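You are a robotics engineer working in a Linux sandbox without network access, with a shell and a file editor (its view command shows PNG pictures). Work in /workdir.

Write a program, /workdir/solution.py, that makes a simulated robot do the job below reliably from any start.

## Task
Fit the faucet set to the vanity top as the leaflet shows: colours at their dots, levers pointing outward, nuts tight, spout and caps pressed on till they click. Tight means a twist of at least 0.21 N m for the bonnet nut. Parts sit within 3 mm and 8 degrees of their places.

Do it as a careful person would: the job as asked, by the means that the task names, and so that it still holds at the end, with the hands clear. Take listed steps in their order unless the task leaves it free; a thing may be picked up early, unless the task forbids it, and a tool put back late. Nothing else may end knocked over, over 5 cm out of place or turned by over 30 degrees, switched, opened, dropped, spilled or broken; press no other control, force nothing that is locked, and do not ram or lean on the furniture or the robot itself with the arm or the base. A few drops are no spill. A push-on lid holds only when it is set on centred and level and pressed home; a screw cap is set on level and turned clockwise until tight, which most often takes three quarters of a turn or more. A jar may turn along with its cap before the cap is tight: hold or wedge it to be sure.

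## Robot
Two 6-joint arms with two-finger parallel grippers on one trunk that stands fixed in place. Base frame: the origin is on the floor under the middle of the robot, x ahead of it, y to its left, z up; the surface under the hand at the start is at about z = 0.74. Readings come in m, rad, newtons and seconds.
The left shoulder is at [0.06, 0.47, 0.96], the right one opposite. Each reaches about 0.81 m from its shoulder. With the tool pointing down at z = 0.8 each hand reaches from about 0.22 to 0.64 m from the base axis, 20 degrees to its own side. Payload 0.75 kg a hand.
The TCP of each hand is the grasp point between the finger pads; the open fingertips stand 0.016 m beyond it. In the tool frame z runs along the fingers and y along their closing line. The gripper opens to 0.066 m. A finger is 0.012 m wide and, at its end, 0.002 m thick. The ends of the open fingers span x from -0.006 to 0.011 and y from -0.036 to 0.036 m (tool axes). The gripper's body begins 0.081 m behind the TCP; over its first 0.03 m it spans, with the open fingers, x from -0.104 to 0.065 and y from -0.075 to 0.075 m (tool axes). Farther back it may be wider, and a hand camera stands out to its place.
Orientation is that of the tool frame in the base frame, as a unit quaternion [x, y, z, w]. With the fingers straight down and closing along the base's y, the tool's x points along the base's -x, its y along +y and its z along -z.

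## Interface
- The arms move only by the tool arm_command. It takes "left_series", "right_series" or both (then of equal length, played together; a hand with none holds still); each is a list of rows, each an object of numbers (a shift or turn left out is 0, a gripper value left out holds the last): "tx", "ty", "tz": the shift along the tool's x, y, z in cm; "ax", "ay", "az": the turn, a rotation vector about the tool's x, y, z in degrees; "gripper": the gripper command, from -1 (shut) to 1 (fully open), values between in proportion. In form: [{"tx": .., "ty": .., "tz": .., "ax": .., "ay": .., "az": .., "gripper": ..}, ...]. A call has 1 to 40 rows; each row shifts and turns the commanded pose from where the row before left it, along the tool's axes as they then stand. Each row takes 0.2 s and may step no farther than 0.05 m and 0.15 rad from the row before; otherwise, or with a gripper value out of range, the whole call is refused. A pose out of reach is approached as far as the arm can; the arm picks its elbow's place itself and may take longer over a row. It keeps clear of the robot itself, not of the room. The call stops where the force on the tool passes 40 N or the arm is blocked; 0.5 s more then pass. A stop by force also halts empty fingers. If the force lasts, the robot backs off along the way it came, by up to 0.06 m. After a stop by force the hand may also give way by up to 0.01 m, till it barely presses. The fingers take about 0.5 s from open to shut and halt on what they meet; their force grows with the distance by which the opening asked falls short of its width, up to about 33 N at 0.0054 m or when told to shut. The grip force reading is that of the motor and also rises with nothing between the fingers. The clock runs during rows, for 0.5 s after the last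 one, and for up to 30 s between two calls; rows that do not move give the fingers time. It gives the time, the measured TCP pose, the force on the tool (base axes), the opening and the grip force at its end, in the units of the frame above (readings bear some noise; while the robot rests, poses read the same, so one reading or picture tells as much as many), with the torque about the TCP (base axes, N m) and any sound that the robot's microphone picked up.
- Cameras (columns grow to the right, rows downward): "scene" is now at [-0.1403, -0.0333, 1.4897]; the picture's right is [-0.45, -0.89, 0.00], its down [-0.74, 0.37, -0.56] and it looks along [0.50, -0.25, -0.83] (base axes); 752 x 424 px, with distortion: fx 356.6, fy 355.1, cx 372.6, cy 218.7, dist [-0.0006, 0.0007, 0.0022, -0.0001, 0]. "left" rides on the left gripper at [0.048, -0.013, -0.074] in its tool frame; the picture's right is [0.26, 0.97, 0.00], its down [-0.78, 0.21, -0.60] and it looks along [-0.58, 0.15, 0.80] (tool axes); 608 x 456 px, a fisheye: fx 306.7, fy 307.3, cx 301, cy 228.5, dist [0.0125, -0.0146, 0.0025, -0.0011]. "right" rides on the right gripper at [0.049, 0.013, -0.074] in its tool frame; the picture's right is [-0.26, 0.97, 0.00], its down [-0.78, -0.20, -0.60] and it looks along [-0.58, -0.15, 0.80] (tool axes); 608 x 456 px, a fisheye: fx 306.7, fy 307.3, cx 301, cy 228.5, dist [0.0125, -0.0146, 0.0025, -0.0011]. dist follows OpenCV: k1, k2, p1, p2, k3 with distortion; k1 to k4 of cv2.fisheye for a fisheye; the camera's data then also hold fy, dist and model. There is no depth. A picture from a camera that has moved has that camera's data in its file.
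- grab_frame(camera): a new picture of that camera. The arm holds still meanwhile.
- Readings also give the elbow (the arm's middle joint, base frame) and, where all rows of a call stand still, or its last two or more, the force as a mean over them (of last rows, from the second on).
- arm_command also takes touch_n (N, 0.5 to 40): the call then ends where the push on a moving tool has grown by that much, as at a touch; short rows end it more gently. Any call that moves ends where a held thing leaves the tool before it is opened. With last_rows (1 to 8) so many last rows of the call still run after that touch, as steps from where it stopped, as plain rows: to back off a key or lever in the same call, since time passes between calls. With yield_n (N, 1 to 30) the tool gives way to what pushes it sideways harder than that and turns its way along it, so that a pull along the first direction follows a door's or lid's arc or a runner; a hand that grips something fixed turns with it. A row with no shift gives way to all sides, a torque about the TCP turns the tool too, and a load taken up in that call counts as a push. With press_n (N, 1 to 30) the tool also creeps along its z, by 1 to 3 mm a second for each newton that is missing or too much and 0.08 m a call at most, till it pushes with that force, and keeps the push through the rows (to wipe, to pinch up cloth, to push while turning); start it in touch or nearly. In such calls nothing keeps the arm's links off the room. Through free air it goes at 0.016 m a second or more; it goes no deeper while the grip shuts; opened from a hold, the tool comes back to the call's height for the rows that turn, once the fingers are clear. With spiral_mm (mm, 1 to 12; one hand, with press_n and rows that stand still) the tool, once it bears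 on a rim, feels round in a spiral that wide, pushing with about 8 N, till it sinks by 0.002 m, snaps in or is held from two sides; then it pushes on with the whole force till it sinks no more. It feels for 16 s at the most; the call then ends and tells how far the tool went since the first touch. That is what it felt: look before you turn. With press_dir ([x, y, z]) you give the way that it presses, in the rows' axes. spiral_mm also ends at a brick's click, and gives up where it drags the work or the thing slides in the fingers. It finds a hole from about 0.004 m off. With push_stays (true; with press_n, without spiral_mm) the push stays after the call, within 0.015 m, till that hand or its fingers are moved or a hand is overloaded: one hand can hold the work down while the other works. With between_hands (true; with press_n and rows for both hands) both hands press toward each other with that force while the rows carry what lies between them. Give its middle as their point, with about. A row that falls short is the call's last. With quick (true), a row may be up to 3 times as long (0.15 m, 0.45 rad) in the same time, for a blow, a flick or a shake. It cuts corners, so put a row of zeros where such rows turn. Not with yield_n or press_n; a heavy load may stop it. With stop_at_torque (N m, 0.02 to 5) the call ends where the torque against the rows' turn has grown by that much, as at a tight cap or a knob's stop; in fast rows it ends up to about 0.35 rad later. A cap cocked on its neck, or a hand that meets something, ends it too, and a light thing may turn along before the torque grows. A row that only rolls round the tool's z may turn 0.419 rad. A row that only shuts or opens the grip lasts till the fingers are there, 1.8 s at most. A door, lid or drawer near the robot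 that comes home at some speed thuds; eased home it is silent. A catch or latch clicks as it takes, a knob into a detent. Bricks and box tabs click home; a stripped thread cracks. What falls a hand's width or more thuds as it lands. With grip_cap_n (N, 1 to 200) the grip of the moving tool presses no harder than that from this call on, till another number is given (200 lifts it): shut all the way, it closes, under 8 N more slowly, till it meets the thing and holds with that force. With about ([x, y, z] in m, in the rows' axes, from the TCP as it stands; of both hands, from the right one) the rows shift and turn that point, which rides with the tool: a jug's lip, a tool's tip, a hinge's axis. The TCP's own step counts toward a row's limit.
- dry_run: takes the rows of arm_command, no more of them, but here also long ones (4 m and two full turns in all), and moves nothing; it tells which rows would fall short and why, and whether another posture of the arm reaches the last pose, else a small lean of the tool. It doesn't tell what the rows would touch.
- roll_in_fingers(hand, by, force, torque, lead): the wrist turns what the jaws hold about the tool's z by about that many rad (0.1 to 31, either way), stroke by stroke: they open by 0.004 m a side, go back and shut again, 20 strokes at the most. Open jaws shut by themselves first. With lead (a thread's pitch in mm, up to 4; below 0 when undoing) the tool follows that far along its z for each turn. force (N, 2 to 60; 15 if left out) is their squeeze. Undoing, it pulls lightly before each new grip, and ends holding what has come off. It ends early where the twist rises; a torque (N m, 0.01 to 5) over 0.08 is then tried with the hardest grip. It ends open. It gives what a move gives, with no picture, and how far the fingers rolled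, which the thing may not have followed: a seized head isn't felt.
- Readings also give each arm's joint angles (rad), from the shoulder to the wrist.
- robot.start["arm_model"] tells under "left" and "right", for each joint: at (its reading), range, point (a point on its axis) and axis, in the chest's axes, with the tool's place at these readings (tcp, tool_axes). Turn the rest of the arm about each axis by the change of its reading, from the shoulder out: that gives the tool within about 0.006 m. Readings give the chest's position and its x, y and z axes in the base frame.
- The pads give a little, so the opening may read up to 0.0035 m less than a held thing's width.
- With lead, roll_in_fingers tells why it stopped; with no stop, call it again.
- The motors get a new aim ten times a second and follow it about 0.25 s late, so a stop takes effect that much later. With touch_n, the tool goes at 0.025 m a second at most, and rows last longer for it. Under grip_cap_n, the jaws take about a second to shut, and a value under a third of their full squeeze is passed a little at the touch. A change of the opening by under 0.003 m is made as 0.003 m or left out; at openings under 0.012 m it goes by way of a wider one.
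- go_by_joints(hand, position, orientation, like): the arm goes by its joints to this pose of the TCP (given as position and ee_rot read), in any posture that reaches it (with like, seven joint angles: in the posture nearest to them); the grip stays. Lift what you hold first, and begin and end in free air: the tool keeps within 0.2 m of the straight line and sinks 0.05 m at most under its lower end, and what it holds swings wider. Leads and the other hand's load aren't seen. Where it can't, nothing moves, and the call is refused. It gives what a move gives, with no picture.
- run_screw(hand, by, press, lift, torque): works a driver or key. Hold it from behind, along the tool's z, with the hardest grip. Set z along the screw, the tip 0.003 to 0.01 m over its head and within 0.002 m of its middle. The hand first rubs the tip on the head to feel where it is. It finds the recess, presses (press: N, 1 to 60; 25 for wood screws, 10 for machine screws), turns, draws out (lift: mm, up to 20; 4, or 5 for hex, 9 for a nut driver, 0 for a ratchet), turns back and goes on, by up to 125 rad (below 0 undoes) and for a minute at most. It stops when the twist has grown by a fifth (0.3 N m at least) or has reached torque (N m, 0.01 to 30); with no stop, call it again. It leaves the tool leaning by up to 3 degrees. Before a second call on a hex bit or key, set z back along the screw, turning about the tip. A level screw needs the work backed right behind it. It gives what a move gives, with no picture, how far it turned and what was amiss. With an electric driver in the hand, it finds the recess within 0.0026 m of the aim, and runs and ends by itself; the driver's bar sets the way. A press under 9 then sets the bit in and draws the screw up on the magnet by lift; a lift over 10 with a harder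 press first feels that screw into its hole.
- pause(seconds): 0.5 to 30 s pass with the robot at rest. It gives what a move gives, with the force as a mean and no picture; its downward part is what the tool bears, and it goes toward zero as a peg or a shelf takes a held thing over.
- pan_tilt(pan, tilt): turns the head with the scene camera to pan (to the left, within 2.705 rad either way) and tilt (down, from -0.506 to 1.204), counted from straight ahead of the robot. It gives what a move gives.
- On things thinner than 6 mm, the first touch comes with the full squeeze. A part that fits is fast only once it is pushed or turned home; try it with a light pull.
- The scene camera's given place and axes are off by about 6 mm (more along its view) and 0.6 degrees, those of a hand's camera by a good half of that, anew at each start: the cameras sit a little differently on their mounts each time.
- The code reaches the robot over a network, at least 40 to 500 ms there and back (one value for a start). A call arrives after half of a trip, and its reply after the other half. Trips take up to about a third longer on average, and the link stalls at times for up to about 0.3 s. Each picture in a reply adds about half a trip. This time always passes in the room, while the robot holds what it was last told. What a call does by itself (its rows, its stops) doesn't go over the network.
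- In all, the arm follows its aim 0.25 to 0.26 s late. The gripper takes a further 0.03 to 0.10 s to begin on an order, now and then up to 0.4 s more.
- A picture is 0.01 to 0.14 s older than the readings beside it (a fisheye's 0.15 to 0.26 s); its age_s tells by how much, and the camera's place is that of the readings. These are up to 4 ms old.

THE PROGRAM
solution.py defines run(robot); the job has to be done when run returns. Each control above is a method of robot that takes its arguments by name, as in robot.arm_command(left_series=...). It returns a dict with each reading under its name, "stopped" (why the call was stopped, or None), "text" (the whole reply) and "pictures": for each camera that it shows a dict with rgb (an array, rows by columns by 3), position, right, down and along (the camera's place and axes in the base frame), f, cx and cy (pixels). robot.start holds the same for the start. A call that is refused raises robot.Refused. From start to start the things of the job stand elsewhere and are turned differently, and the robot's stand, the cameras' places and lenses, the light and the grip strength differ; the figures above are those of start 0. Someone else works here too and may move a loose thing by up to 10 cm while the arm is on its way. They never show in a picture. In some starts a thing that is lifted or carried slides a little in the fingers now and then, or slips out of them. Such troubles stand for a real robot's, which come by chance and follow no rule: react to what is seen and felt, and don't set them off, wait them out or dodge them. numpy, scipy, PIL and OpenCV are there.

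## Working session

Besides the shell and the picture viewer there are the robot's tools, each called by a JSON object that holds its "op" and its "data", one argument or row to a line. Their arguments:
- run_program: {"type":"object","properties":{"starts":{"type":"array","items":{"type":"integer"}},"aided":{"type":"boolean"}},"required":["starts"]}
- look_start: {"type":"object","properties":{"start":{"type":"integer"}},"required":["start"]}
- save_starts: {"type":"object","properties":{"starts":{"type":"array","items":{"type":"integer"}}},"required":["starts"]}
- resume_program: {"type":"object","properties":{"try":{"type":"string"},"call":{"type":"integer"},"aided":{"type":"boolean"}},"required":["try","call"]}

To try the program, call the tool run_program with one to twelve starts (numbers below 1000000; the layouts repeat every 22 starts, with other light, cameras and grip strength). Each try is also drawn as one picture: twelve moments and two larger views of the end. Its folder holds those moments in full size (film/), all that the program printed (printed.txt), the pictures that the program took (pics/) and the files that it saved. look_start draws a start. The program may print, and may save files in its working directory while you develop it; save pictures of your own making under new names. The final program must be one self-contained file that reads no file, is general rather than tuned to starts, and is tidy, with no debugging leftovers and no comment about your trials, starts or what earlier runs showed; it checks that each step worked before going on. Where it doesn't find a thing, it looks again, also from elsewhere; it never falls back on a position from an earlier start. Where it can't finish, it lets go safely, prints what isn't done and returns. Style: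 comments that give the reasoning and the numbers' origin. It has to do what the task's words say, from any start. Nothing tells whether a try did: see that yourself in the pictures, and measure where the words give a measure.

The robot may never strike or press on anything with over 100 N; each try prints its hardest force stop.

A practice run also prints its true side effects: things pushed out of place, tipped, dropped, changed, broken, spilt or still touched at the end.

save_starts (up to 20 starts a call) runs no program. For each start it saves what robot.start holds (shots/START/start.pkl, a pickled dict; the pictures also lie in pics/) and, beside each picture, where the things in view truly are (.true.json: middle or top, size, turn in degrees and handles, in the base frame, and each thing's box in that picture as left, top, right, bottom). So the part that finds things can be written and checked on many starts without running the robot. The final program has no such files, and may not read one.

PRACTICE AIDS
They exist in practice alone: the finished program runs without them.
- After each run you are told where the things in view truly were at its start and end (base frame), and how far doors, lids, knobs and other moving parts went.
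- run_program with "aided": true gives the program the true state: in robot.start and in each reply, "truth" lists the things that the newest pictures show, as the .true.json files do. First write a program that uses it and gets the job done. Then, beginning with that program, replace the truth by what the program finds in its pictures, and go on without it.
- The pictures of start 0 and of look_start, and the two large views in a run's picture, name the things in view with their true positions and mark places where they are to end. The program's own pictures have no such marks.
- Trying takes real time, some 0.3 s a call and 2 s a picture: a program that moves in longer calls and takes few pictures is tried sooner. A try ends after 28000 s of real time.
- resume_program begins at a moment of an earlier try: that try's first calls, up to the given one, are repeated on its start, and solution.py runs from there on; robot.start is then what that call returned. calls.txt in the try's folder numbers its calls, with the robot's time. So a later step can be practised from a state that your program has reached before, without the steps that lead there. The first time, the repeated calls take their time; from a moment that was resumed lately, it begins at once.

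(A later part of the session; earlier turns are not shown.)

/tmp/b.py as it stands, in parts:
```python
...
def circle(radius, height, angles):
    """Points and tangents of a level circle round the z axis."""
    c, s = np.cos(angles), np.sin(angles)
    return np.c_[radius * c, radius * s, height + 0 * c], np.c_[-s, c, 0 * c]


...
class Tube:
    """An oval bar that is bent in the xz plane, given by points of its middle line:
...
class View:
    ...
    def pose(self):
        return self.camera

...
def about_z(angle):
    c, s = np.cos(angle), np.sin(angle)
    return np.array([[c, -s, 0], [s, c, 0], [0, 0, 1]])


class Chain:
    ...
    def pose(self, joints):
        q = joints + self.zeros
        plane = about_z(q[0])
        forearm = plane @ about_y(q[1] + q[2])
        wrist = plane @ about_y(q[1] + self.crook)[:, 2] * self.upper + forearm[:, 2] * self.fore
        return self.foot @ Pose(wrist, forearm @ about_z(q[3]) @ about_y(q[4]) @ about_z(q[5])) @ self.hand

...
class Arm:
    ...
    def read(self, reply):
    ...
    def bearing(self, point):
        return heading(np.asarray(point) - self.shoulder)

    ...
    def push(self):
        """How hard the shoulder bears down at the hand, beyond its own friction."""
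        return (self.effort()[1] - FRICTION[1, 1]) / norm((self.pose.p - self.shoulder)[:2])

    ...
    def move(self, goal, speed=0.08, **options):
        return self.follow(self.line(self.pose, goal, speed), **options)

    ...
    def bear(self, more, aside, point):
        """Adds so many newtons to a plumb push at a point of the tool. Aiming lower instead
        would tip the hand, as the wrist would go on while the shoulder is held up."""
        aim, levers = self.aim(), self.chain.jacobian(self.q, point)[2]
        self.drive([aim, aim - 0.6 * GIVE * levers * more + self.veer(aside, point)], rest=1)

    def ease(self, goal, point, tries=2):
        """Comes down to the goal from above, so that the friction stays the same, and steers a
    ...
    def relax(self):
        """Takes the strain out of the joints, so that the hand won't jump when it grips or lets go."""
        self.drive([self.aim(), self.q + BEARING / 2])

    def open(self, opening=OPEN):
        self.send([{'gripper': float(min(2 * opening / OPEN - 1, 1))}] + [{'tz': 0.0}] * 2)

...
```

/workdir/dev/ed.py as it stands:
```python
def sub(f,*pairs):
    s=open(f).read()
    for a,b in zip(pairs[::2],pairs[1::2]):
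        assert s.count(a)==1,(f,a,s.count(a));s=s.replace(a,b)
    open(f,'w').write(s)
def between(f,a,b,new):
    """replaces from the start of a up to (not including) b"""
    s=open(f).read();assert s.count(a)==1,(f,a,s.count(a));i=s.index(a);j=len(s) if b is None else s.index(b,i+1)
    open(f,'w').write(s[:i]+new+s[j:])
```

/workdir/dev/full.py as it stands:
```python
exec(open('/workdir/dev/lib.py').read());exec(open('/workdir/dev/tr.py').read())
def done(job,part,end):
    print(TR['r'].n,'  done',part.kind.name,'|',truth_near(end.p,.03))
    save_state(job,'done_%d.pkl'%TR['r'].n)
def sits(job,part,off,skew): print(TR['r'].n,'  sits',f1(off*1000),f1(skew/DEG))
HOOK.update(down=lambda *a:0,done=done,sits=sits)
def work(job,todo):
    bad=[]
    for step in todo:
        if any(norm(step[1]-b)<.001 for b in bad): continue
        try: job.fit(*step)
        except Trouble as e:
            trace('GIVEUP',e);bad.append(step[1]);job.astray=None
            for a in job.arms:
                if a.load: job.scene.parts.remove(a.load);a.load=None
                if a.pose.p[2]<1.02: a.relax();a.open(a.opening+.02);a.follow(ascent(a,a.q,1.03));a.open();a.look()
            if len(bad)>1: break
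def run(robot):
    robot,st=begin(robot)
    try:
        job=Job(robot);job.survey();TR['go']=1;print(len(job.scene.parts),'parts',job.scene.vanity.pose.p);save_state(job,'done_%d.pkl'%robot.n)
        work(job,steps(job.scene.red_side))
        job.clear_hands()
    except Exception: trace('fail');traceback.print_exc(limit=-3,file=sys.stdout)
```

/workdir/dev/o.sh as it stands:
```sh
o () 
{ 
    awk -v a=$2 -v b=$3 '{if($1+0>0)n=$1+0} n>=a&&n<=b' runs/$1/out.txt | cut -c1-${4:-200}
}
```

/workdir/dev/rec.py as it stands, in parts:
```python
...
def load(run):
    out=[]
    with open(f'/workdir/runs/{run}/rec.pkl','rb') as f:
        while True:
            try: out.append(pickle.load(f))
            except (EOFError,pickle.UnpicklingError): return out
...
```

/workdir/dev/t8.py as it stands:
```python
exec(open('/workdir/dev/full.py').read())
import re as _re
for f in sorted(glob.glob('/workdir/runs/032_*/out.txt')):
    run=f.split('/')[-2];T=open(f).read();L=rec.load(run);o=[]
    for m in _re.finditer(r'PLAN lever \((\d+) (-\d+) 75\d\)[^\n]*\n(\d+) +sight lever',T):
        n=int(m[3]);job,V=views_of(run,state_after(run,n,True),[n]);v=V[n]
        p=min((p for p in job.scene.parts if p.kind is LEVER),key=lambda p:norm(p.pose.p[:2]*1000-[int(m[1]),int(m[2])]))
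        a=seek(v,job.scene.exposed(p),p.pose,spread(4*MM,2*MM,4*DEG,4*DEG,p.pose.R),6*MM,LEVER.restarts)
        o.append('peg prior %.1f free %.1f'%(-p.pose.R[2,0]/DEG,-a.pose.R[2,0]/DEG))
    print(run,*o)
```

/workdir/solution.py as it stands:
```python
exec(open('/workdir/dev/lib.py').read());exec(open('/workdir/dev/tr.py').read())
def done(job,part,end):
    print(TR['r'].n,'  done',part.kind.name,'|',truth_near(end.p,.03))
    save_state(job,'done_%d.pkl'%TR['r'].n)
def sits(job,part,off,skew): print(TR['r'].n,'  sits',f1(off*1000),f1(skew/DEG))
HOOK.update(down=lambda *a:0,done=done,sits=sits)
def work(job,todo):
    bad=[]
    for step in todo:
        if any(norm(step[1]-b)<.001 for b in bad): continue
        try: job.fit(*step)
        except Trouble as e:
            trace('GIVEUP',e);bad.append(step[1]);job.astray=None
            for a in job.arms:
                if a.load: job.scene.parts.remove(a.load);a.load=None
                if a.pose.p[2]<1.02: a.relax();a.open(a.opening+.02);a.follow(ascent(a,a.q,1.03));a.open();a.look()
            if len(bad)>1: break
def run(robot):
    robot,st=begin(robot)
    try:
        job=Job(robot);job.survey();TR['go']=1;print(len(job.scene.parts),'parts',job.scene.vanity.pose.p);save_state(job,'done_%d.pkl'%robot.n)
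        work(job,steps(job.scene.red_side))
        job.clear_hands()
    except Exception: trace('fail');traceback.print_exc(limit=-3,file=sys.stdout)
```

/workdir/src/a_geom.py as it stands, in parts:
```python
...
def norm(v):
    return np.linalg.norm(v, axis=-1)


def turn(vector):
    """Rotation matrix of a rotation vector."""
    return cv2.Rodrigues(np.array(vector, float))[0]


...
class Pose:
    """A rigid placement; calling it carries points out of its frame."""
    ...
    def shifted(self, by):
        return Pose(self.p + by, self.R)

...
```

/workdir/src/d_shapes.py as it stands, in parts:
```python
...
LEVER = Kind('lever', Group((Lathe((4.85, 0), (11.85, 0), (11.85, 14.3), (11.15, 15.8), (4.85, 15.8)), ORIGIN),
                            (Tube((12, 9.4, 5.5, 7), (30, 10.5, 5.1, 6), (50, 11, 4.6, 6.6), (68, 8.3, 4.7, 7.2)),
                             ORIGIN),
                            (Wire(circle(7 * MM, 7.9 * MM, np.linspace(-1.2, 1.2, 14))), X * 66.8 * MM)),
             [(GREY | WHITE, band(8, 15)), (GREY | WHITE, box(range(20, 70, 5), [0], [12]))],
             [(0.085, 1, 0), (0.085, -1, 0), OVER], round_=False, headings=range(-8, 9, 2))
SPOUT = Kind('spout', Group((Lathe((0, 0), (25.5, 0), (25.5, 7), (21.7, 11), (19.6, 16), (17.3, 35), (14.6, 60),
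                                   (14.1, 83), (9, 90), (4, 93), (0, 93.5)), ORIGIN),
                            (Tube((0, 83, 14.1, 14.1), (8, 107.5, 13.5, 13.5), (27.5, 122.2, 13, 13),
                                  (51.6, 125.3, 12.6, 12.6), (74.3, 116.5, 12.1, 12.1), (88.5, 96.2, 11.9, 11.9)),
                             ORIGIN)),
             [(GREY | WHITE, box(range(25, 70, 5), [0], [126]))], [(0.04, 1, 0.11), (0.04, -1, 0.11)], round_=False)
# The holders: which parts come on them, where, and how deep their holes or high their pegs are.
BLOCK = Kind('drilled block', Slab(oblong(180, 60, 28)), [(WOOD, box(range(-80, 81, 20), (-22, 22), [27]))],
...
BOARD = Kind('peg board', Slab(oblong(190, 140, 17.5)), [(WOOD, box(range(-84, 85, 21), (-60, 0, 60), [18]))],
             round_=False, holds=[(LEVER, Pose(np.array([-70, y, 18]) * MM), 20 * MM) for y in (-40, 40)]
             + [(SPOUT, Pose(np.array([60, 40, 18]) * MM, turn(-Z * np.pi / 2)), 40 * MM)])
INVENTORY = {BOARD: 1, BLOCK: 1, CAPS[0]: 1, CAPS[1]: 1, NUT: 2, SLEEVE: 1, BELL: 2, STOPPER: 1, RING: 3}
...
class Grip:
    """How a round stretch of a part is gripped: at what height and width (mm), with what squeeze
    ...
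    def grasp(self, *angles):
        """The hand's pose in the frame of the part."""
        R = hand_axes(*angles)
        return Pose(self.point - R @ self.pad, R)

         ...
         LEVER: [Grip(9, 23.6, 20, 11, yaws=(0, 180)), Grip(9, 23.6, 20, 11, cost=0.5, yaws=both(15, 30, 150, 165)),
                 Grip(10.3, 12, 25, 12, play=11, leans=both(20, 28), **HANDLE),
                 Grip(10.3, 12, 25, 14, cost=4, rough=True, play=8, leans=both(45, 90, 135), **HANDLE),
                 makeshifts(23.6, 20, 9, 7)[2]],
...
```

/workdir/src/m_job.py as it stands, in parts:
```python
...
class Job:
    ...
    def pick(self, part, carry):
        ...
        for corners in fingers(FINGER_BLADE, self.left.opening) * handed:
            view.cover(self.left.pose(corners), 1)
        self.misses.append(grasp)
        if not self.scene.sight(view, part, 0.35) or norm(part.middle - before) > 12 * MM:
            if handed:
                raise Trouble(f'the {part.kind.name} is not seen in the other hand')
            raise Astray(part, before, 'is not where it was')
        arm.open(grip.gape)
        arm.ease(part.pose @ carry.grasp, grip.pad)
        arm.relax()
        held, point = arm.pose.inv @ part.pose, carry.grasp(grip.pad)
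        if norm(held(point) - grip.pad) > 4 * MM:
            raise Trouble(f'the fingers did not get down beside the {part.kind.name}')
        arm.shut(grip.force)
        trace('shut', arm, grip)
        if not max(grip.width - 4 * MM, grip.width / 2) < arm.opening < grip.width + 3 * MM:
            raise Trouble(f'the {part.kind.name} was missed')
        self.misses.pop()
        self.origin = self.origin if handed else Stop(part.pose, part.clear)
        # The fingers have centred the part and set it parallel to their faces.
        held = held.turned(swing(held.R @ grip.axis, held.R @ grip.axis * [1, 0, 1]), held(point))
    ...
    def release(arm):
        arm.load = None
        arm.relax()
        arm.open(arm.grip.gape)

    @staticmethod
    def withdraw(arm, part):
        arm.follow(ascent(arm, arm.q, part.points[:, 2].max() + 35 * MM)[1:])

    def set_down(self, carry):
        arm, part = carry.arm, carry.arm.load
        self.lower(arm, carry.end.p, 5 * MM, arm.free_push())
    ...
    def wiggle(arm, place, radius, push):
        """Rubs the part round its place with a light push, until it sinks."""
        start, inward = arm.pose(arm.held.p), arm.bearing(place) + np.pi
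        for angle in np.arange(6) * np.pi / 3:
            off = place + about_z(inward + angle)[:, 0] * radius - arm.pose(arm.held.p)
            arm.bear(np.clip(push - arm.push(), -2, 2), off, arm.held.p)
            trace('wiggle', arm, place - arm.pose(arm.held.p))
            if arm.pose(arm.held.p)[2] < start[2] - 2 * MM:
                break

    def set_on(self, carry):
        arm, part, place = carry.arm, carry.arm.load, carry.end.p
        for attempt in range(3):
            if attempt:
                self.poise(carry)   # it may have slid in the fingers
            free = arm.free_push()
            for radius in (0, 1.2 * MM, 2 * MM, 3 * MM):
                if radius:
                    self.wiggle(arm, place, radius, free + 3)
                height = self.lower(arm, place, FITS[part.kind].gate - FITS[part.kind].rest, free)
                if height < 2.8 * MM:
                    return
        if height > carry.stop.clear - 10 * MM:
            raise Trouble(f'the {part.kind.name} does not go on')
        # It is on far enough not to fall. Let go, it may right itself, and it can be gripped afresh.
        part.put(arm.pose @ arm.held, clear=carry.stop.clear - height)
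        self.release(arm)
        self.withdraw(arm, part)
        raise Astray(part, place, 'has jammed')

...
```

```bash
cd /workdir; cat > dev/t9.py <<'E'
import sys,glob;sys.path.insert(0,'/workdir/dev')
import rec,numpy as np
D=[]
for f in sorted(glob.glob('/workdir/runs/03[02]_*/rec.pkl')):
    run=f.split('/')[-2];L=rec.load(run)
    for n,(name,a,r) in enumerate(L):
        if name!='arm_command':continue
        for s in('left','right'):
            g=[x['gripper'] for x in a.get(s+'_series',[]) if 'gripper' in x]
            if g and g[0]>-1 and 'grip_cap_n' not in a:
                want=(g[0]+1)*33;got=r[s+'_gripper_width']*1000;D.append(got-want)
                if got<want-1.2: print(run,n,s,'%.1f %.1f'%(want,got))
print(len(D),np.percentile(D,[0,1,50,99,100]))
E
python3 dev/t9.py; . dev/o.sh; o 032_start72 866 890 200; o 032_start75 34 56 200; o 032_start75 950 985 200
```

```text
030_start49 190 right 48.2 46.9
030_start49 753 right 40.2 38.9
030_start58 173 left 48.2 46.9
030_start58 200 right 48.2 46.9
030_start63 607 right 40.2 38.9
032_start66 617 right 40.2 38.9
032_start74 101 right 29.0 27.8
032_start76 110 right 29.0 27.8
032_start76 617 right 40.2 31.1
032_start76 620 right 66.0 31.9
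032_start76 623 right 66.0 32.1
032_start83 614 right 40.2 38.9
2219 [-34.1    -1.182  -0.1     1.5     1.9  ]
869   done red cap | cartridge (478 -148 867) t0 y135.0; bell (478 -148 856) t0 y-100.0; ring (478 -149 829) t0 y-121.0; nut (478 -148 853) t0 y-39.0; cap (478 -148 902) t0 y17.0
869 PLAN blue cap (422 57 740) cost (1.0) t94 right g0 tilt 16/0 q (1.0 1.1 0.7 -0.2 1.0 0.5) (0.3 0.2 1.9 -0.0 0.8 0.0) to (474 -352 897)
872   sight blue cap 0.78/1.00 (-1.0 -2.1 -1.6)
879   ease (0.6 1.0 0.4)2 880   FAIL the fingers did not get down beside the blue cap
Trying again, as the fingers did not get down beside the blue cap.
880 PLAN blue cap (421 55 739) cost (1.9) t99 left g0 tilt 0/0 q (-0.8 1.0 1.0 -0.0 1.2 0.2) (-1.1 0.7 1.7 -0.0 0.8 -0.0) to (275 80 740)
884   sight blue cap 0.76/1.00 (3.2 0.8 0.2)
890   ease (-0.9 0.0 0.0)2 892   shut 17.6 of 18.0 6.6
37   leaflet (55.5) (210.4 115.0 -85.0) (-2.8)
37 PLAN red cartridge (543 55 746) cost (2.2) t31 right g0 tilt 40/0 q (0.9 1.1 0.7 -0.2 0.6 0.4) (0.5 0.4 1.8 0.9 0.4 -1.2) to (475 -148 831)
40   sight red cartridge 0.60/1.00 (3.8 2.8 -0.7)
45   ease (0.6 -0.3 0.8)1 46   FAIL the fingers did not get down beside the red cartridge
Trying again, as the fingers did not get down beside the red cartridge.
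46 PLAN red cartridge (547 58 746) cost (2.9) t38 left g0 tilt 24/0 q (-0.6 1.1 0.8 -0.4 1.0 0.9) (-1.0 0.6 1.7 -0.3 0.5 0.5) to (335 20 740)
50   sight red cartridge 0.68/1.00 (-2.1 -4.6 -0.5)
56   ease (-2.1 0.8 -2.9)1 (0.7 -0.1 0.7)2 63   shut 11.5 of 13.0 12.0
951   hand 0.74/0.74 (5.7 -0.0 6.4) d (1.5 -0.0 -0.4) rot (0.0 0.1 0.0) w4.1
951   vanity 0.67/0.81 (0.4 0.1 -0.3)
956   ease (0.0 0.4 -1.5)0 956 PLAN lift pin (275 20 852) cost (4.4) t121 right g0 tilt -16/0 q (1.1 0.8 0.7 0.3 1.7 1.1) (0.3 0.6 1.2 0.3 1.4 1.3) to (515 -250 825)
959   sight lift pin 0.83/0.55 (1.2 -0.3 -0.3)
964   ease (-0.6 0.5 -3.3)-8 (-0.2 0.1 -3.5)-6 970   FAIL the fingers did not get down beside the lift pin
Trying again, as the fingers did not get down beside the lift pin.
970 PLAN lift pin (275 20 852) cost (7.4) t122 right g0 tilt -16/0 q (1.1 0.8 0.7 0.3 1.7 1.1) (0.3 0.6 1.2 0.3 1.4 1.3) to (515 -250 825)
973   sight lift pin 0.78/0.53 (1.7 -0.2 -1.4)
978   ease (-0.7 -0.3 -1.4)-6 979   FAIL the fingers did not get down beside the lift pin
Trying again, as the fingers did not get down beside the lift pin.
979 PLAN lift pin (275 20 852) cost (10.4) t123 right g0 tilt -16/0 q (1.1 0.8 0.7 0.3 1.7 1.1) (0.3 0.6 1.2 0.3 1.4 1.3) to (515 -250 825)
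982   sight lift pin 0.86/0.48 (1.6 0.9 -2.3)
```

```bash
cd /workdir; cat dev/d3.py; python3 dev/d3.py 032_start72 875 881 right; python3 dev/d3.py 032_start75 42 47 right;  python3 dev/d3.py 032_start75 974 980 right
```

```text
exec(open('/workdir/dev/lib.py').read())
import rec
run=sys.argv[1];R=rec.Replay(run);side=sys.argv[4] if len(sys.argv)>4 else 'right';a=Arm(R,side)
for i in range(int(sys.argv[2]),int(sys.argv[3])):
    n,k,r=R.L[i]
    if side+'_position' not in r: continue
    q0=a.q;P=a.nominal.pose(q0)
    for row in k.get(side+'_series',[]): P=P.nudged(np.r_[[row.get(x,0)/100 for x in('tx','ty','tz')],[row.get(x,0)*DEG for x in('ax','ay','az')]])
    a.read(r);np.set_printoptions(precision=1);c=a.nominal.joints(P);print(i,'cmd',(c-q0)*1000 if c is not None else None,'got',(a.q-q0)*1000,'F',a.force,end=' ');np.set_printoptions(precision=2);print('T',a.torque,'E',a.effort()[[1,2,4]])
875 cmd [  3.3  12.  -24.9  -1.5  -5.7   8.5] got [ 108.6  767.3 -552.5 -187.5 -518.4 -378.6] F [ -8.  -13.5   2.1] T [ 0.2  -0.21  0.07] E [ 1.28 -0.58  0.28]
876 cmd [-0.   6.9 -0.1 -3.  -6.   1.2] got [-0.5  4.7 -3.9 -3.8 -3.1 -0.2] F [-3.9 -6.8  2.6] T [-0.32  0.06 -0.02] E [ 1.54  0.16 -0.31]
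877 cmd [0.  6.8 0.2 3.3 3.4 1.2] got [0.4 5.  1.4 0.1 4.7 0.4] F [-5.3 -9.   3.4] T [-0.04  0.    0.03] E [ 1.97  0.17 -0.03]
878 cmd [-0.   7.   0.  -0.  -5.   1.2] got [ 0.3  5.9  1.9 -0.9 -8.8  0.8] F [-1.2 -2.4  3.9] T [-0.26  0.17 -0.06] E [ 2.26  0.91 -0.32]
879 cmd [-0.   5.3  0.1 -0.  -2.9  0.8] got [-0.3  4.5 -0.1  0.6 -7.4  1.8] F [0.5 0.3 4.5] T [-0.23  0.2  -0.08] E [ 2.61  1.33 -0.31]
880 cmd [ -1.7 -10.4  -7.   -0.6   3.7  -0.9] got [ 0.2 -1.1 -8.9 -0.2  9.2  5.4] F [-10.3 -17.4   2.4] T [ 0.21 -0.17  0.05] E [ 1.24 -0.93  0.27]
42 cmd [  20.6  -32.3  134.9  -24.5 -135.9   43.9] got [ -29.8  914.8 -692.5 -228.  -928.7 -552.4] F [-13.9 -16.4   3.1] T [-0.29  0.12 -0.08] E [ 1.97 -0.58 -0.31]
43 cmd [  5.7  -4.6  32.4  -0.  -23.    1.5] got [  0.3   0.8  18.5  -1.5 -25.4   1.3] F [5.4 5.9 1.6] T [-0.18  0.24 -0.09] E [ 0.94  1.06 -0.3 ]
44 cmd [-0.   7.   0.   4.1 -1.1  2.6] got [ 0.2 11.6 -2.7  3.9 -0.   0.9] F [-13.1 -15.9   2.8] T [ 0.08 -0.13  0.04] E [ 1.56 -0.77  0.15]
45 cmd [ 0.   6.5 -1.7  0.5 -6.   2.2] got [-0.2  7.3 -5.6 -0.1 -1.   0.1] F [-14.6 -18.3   3.4] T [ 0.05 -0.12  0.02] E [ 1.84 -0.82  0.11]
46 cmd [-1.7 -8.   4.2  0.7 -1.3 -0.9] got [ -0.3   3.8 -22.2   5.6  16.5  -4.8] F [-10.3 -12.6   2.7] T [-0.09 -0.02 -0.03] E [ 1.55 -0.38 -0.06]
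974 cmd [ 0.  0.  0.  0. -0. -0.] got [ 156.7  619.2 -793.3  257.9  274.5  222.5] F [-2.2 -4.4 -0.3] T [ 0.22 -0.1  -0.05] E [0.86 0.16 0.25]
975 cmd [  5.4   8.2  66.8  -6.4 -75.  -16.2] got [  4.   11.1  44.3  -0.9 -62.6  -8. ] F [2.  2.3 4.4] T [-0.21  0.22  0.04] E [ 1.91  1.22 -0.29]
976 cmd [ -0.  -23.7  18.9  -2.3 -10.3  -4.2] got [ 2.6  0.2  7.8 -5.6 -6.3 -2.6] F [ 8.1 13.7  4.2] T [-0.21  0.24  0.11] E [-0.61  0.76 -0.32]
977 cmd [  0.   -2.7  18.4  -3.4 -10.6  -4.1] got [  0.7   0.2  25.8  -0.8 -19.4  -6.1] F [10.7 17.9  3.7] T [-0.2   0.2   0.06] E [-1.65  0.63 -0.28]
978 cmd [  0.   -1.8  16.6  -4.6 -11.6  -3.8] got [ 0.2 -0.4 18.9 -5.2 -9.7 -6.4] F [ 3.6  6.1 -1.1] T [ 0.29 -0.07 -0.08] E [-1.87 -0.46  0.3 ]
979 cmd [-1.7 15.8  2.1  0.7 -3.5  0.9] got [  0.1   0.5   8.6  -0.2 -12.1  -2.4] F [ 5.8 11.   3.4] T [-0.21  0.12  0.08] E [-0.19  0.85 -0.25]
```

```bash
cd /workdir; cat > /tmp/e.py <<'E'
exec(open('dev/ed.py').read())
sub('src/d_shapes.py',"(Tube((12, 9.4, 5.5, 7), (30, 10.5, 5.1, 6), (50, 11, 4.6, 6.6), (68, 8.3, 4.7, 7.2)),","(Tube((12, 9.9, 5.5, 7), (30, 11.8, 5.1, 6), (50, 13.2, 4.6, 6.6), (68, 11.3, 4.7, 7.2)),",
 "circle(7 * MM, 7.9 * MM,","circle(7 * MM, 10.8 * MM,",
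 "headings=range(-8, 9, 2))","headings=range(-24, 25, 2))",
 """             round_=False, holds=[(LEVER, Pose(np.array([-70, y, 18]) * MM), 20 * MM) for y in (-40, 40)]
             + [(SPOUT,""","""             round_=False, holds=[(LEVER, Pose(np.array([-70, y, 18]) * MM, DROOP), 20 * MM) for y in (-40, 40)]
             + [(SPOUT,""",
 "# The holders: which","DROOP = turn(Y * 2 * DEG)   # a lever's handle weighs it down on its peg\n# The holders: which",
 "Grip(10.3, 12, 25, 12,","Grip(11.4, 12, 25, 12,","Grip(10.3, 12, 25, 14,","Grip(11.4, 12, 25, 14,")
sub('src/m_job.py',"""        arm.ease(part.pose @ carry.grasp, grip.pad)
        arm.relax()
        held, point = arm.pose.inv @ part.pose, carry.grasp(grip.pad)
        if norm(held(point) - grip.pad) > 4 * MM:
            raise""","""        for _ in range(2):   # a joint may break loose as it is relaxed
            arm.ease(part.pose @ carry.grasp, grip.pad)
            arm.relax()
            held, point = arm.pose.inv @ part.pose, carry.grasp(grip.pad)
            if norm(held(point) - grip.pad) < 4 * MM:
                break
        else:
            raise""",
"""        arm.open(arm.grip.gape)

    @staticmethod
    def withdraw""","""        arm.open(arm.grip.gape)
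        if arm.opening < arm.grip.gape - 3 * MM:   # the tips are wedged in something, which they would take along
            arm.open(max(arm.opening - 4 * MM, 0))
            arm.move(arm.pose.shifted(Z * 8 * MM), 0.02)
            arm.open(arm.grip.gape)

    @staticmethod
    def withdraw""",
"""        start, inward = arm.pose(arm.held.p), arm.bearing(place) + np.pi
        for angle in np.arange(6) * np.pi / 3:
            off = place + about_z(inward + angle)[:, 0] * radius - arm.pose(arm.held.p)
            arm.bear(np.clip(push - arm.push(), -2, 2), off, arm.held.p)
""","""        start, inward, led = arm.pose(arm.held.p), arm.bearing(place) + np.pi, np.zeros(2)
        for angle in np.arange(6) * np.pi / 3:
            lead = led + (place + about_z(inward + angle)[:, 0] * radius - arm.pose(arm.held.p))[:2]
            lead *= min(1, (radius + 2 * MM) / norm(lead))   # more would prise a stuck part out of the fingers
            arm.bear(np.clip(push - arm.push(), -2, 2), lead - led, arm.held.p)
            led = lead
""",
"""        arm, part, place = carry.arm, carry.arm.load, carry.end.p
        for attempt""","""        arm, part, place = carry.arm, carry.arm.load, carry.end.p
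        for attempt""")
E
python3 /tmp/e.py; python3 dev/t8.py; cat dev/t7.py
```

```text
032_start66 peg prior 0.2 free 2.2 peg prior -0.1 free -1.0
032_start67 peg prior 0.3 free 1.8 peg prior -0.9 free -0.4
032_start72 peg prior -0.5 free -0.5 peg prior 0.4 free -0.6
032_start74 peg prior 1.1 free 1.3 peg prior 0.0 free 1.2
032_start75 peg prior -0.6 free 2.0 peg prior -0.6 free 1.0
032_start76 peg prior 0.2 free 0.8 peg prior 0.4 free 0.7
032_start77 peg prior 0.7 free 1.5 peg prior 0.5 free -1.5
032_start78 peg prior 0.8 free 2.2 peg prior 0.1 free -1.3
032_start79 peg prior 0.2 free 1.9 peg prior 0.1 free 0.2
032_start82 peg prior 0.4 free 1.9 peg prior -0.5 free -0.5
032_start83 peg prior -0.1 free 1.6 peg prior -0.1 free -0.1 peg prior -0.1 free -0.1 peg prior -0.1 free -0.1
032_start87 peg prior 0.1 free 1.6 peg prior 0.1 free 0.3
import sys,glob,re;sys.path.insert(0,'/workdir/dev')
import rec,numpy as np
from scipy.spatial.transform import Rotation
for d in sorted(sum((glob.glob(f'/workdir/runs/{a}*') for a in sys.argv[1:]),[])):
    T=open(d+'/out.txt').read();L=None
    for m in re.finditer(r'PLAN lever \((\d+) (-\d+) 75\d\) [^\n]*tilt (\S+) [^\n]*to \((\d+) (-?\d+) 87\d\)\n(.*?)(?=PLAN|\Z)',T,re.S):
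        b=m[6];lo=re.search(r'(\d+) +lower[^\n]*(\([^()]*\)-?\d+)\n',b)
        if not lo: continue
        L=L or rec.load(d.split('/')[-1]);n=int(lo[1]);e=re.findall(r'(\d+) +ease',b);n0=int(e[-1])
        def tr(n):
            r=L[n][2];p=np.array(r['right_position']);g=lambda w:min([t for t in r['truth'] if w in t['name']],key=lambda t:np.linalg.norm(t['centre']-p),default=None)
            return g('lever'),g('cartridge') or g('bell')
        l,c=tr(n0+2);a=np.radians(l['yaw']);h=np.array(l['centre'])-.0302*np.array([np.cos(a),np.sin(a),0])
        print(d[-11:].replace('start',''),m[3].ljust(7),'wig',b.count('wiggle'),'hands',b.count('hand '),lo[2].ljust(20),'true t%d y%d'%(l['tilt'],l['yaw']),np.round((h-c['centre'])[:2]*1000) if c else '',re.search(r'd (\([^()]*\) rot \([^()]*\))',b)[1],'FAIL'*('FAIL' in b))
```

```bash
cd /workdir; cat > /tmp/e.py <<'E'
exec(open('dev/ed.py').read())
sub('src/m_job.py',"arm.open(max(arm.opening - 4 * MM, 0))","arm.open((arm.opening + arm.grip.width) / 2)")
E
python3 /tmp/e.py; cp dev/full.py solution.py
```

```text
(no output)
```

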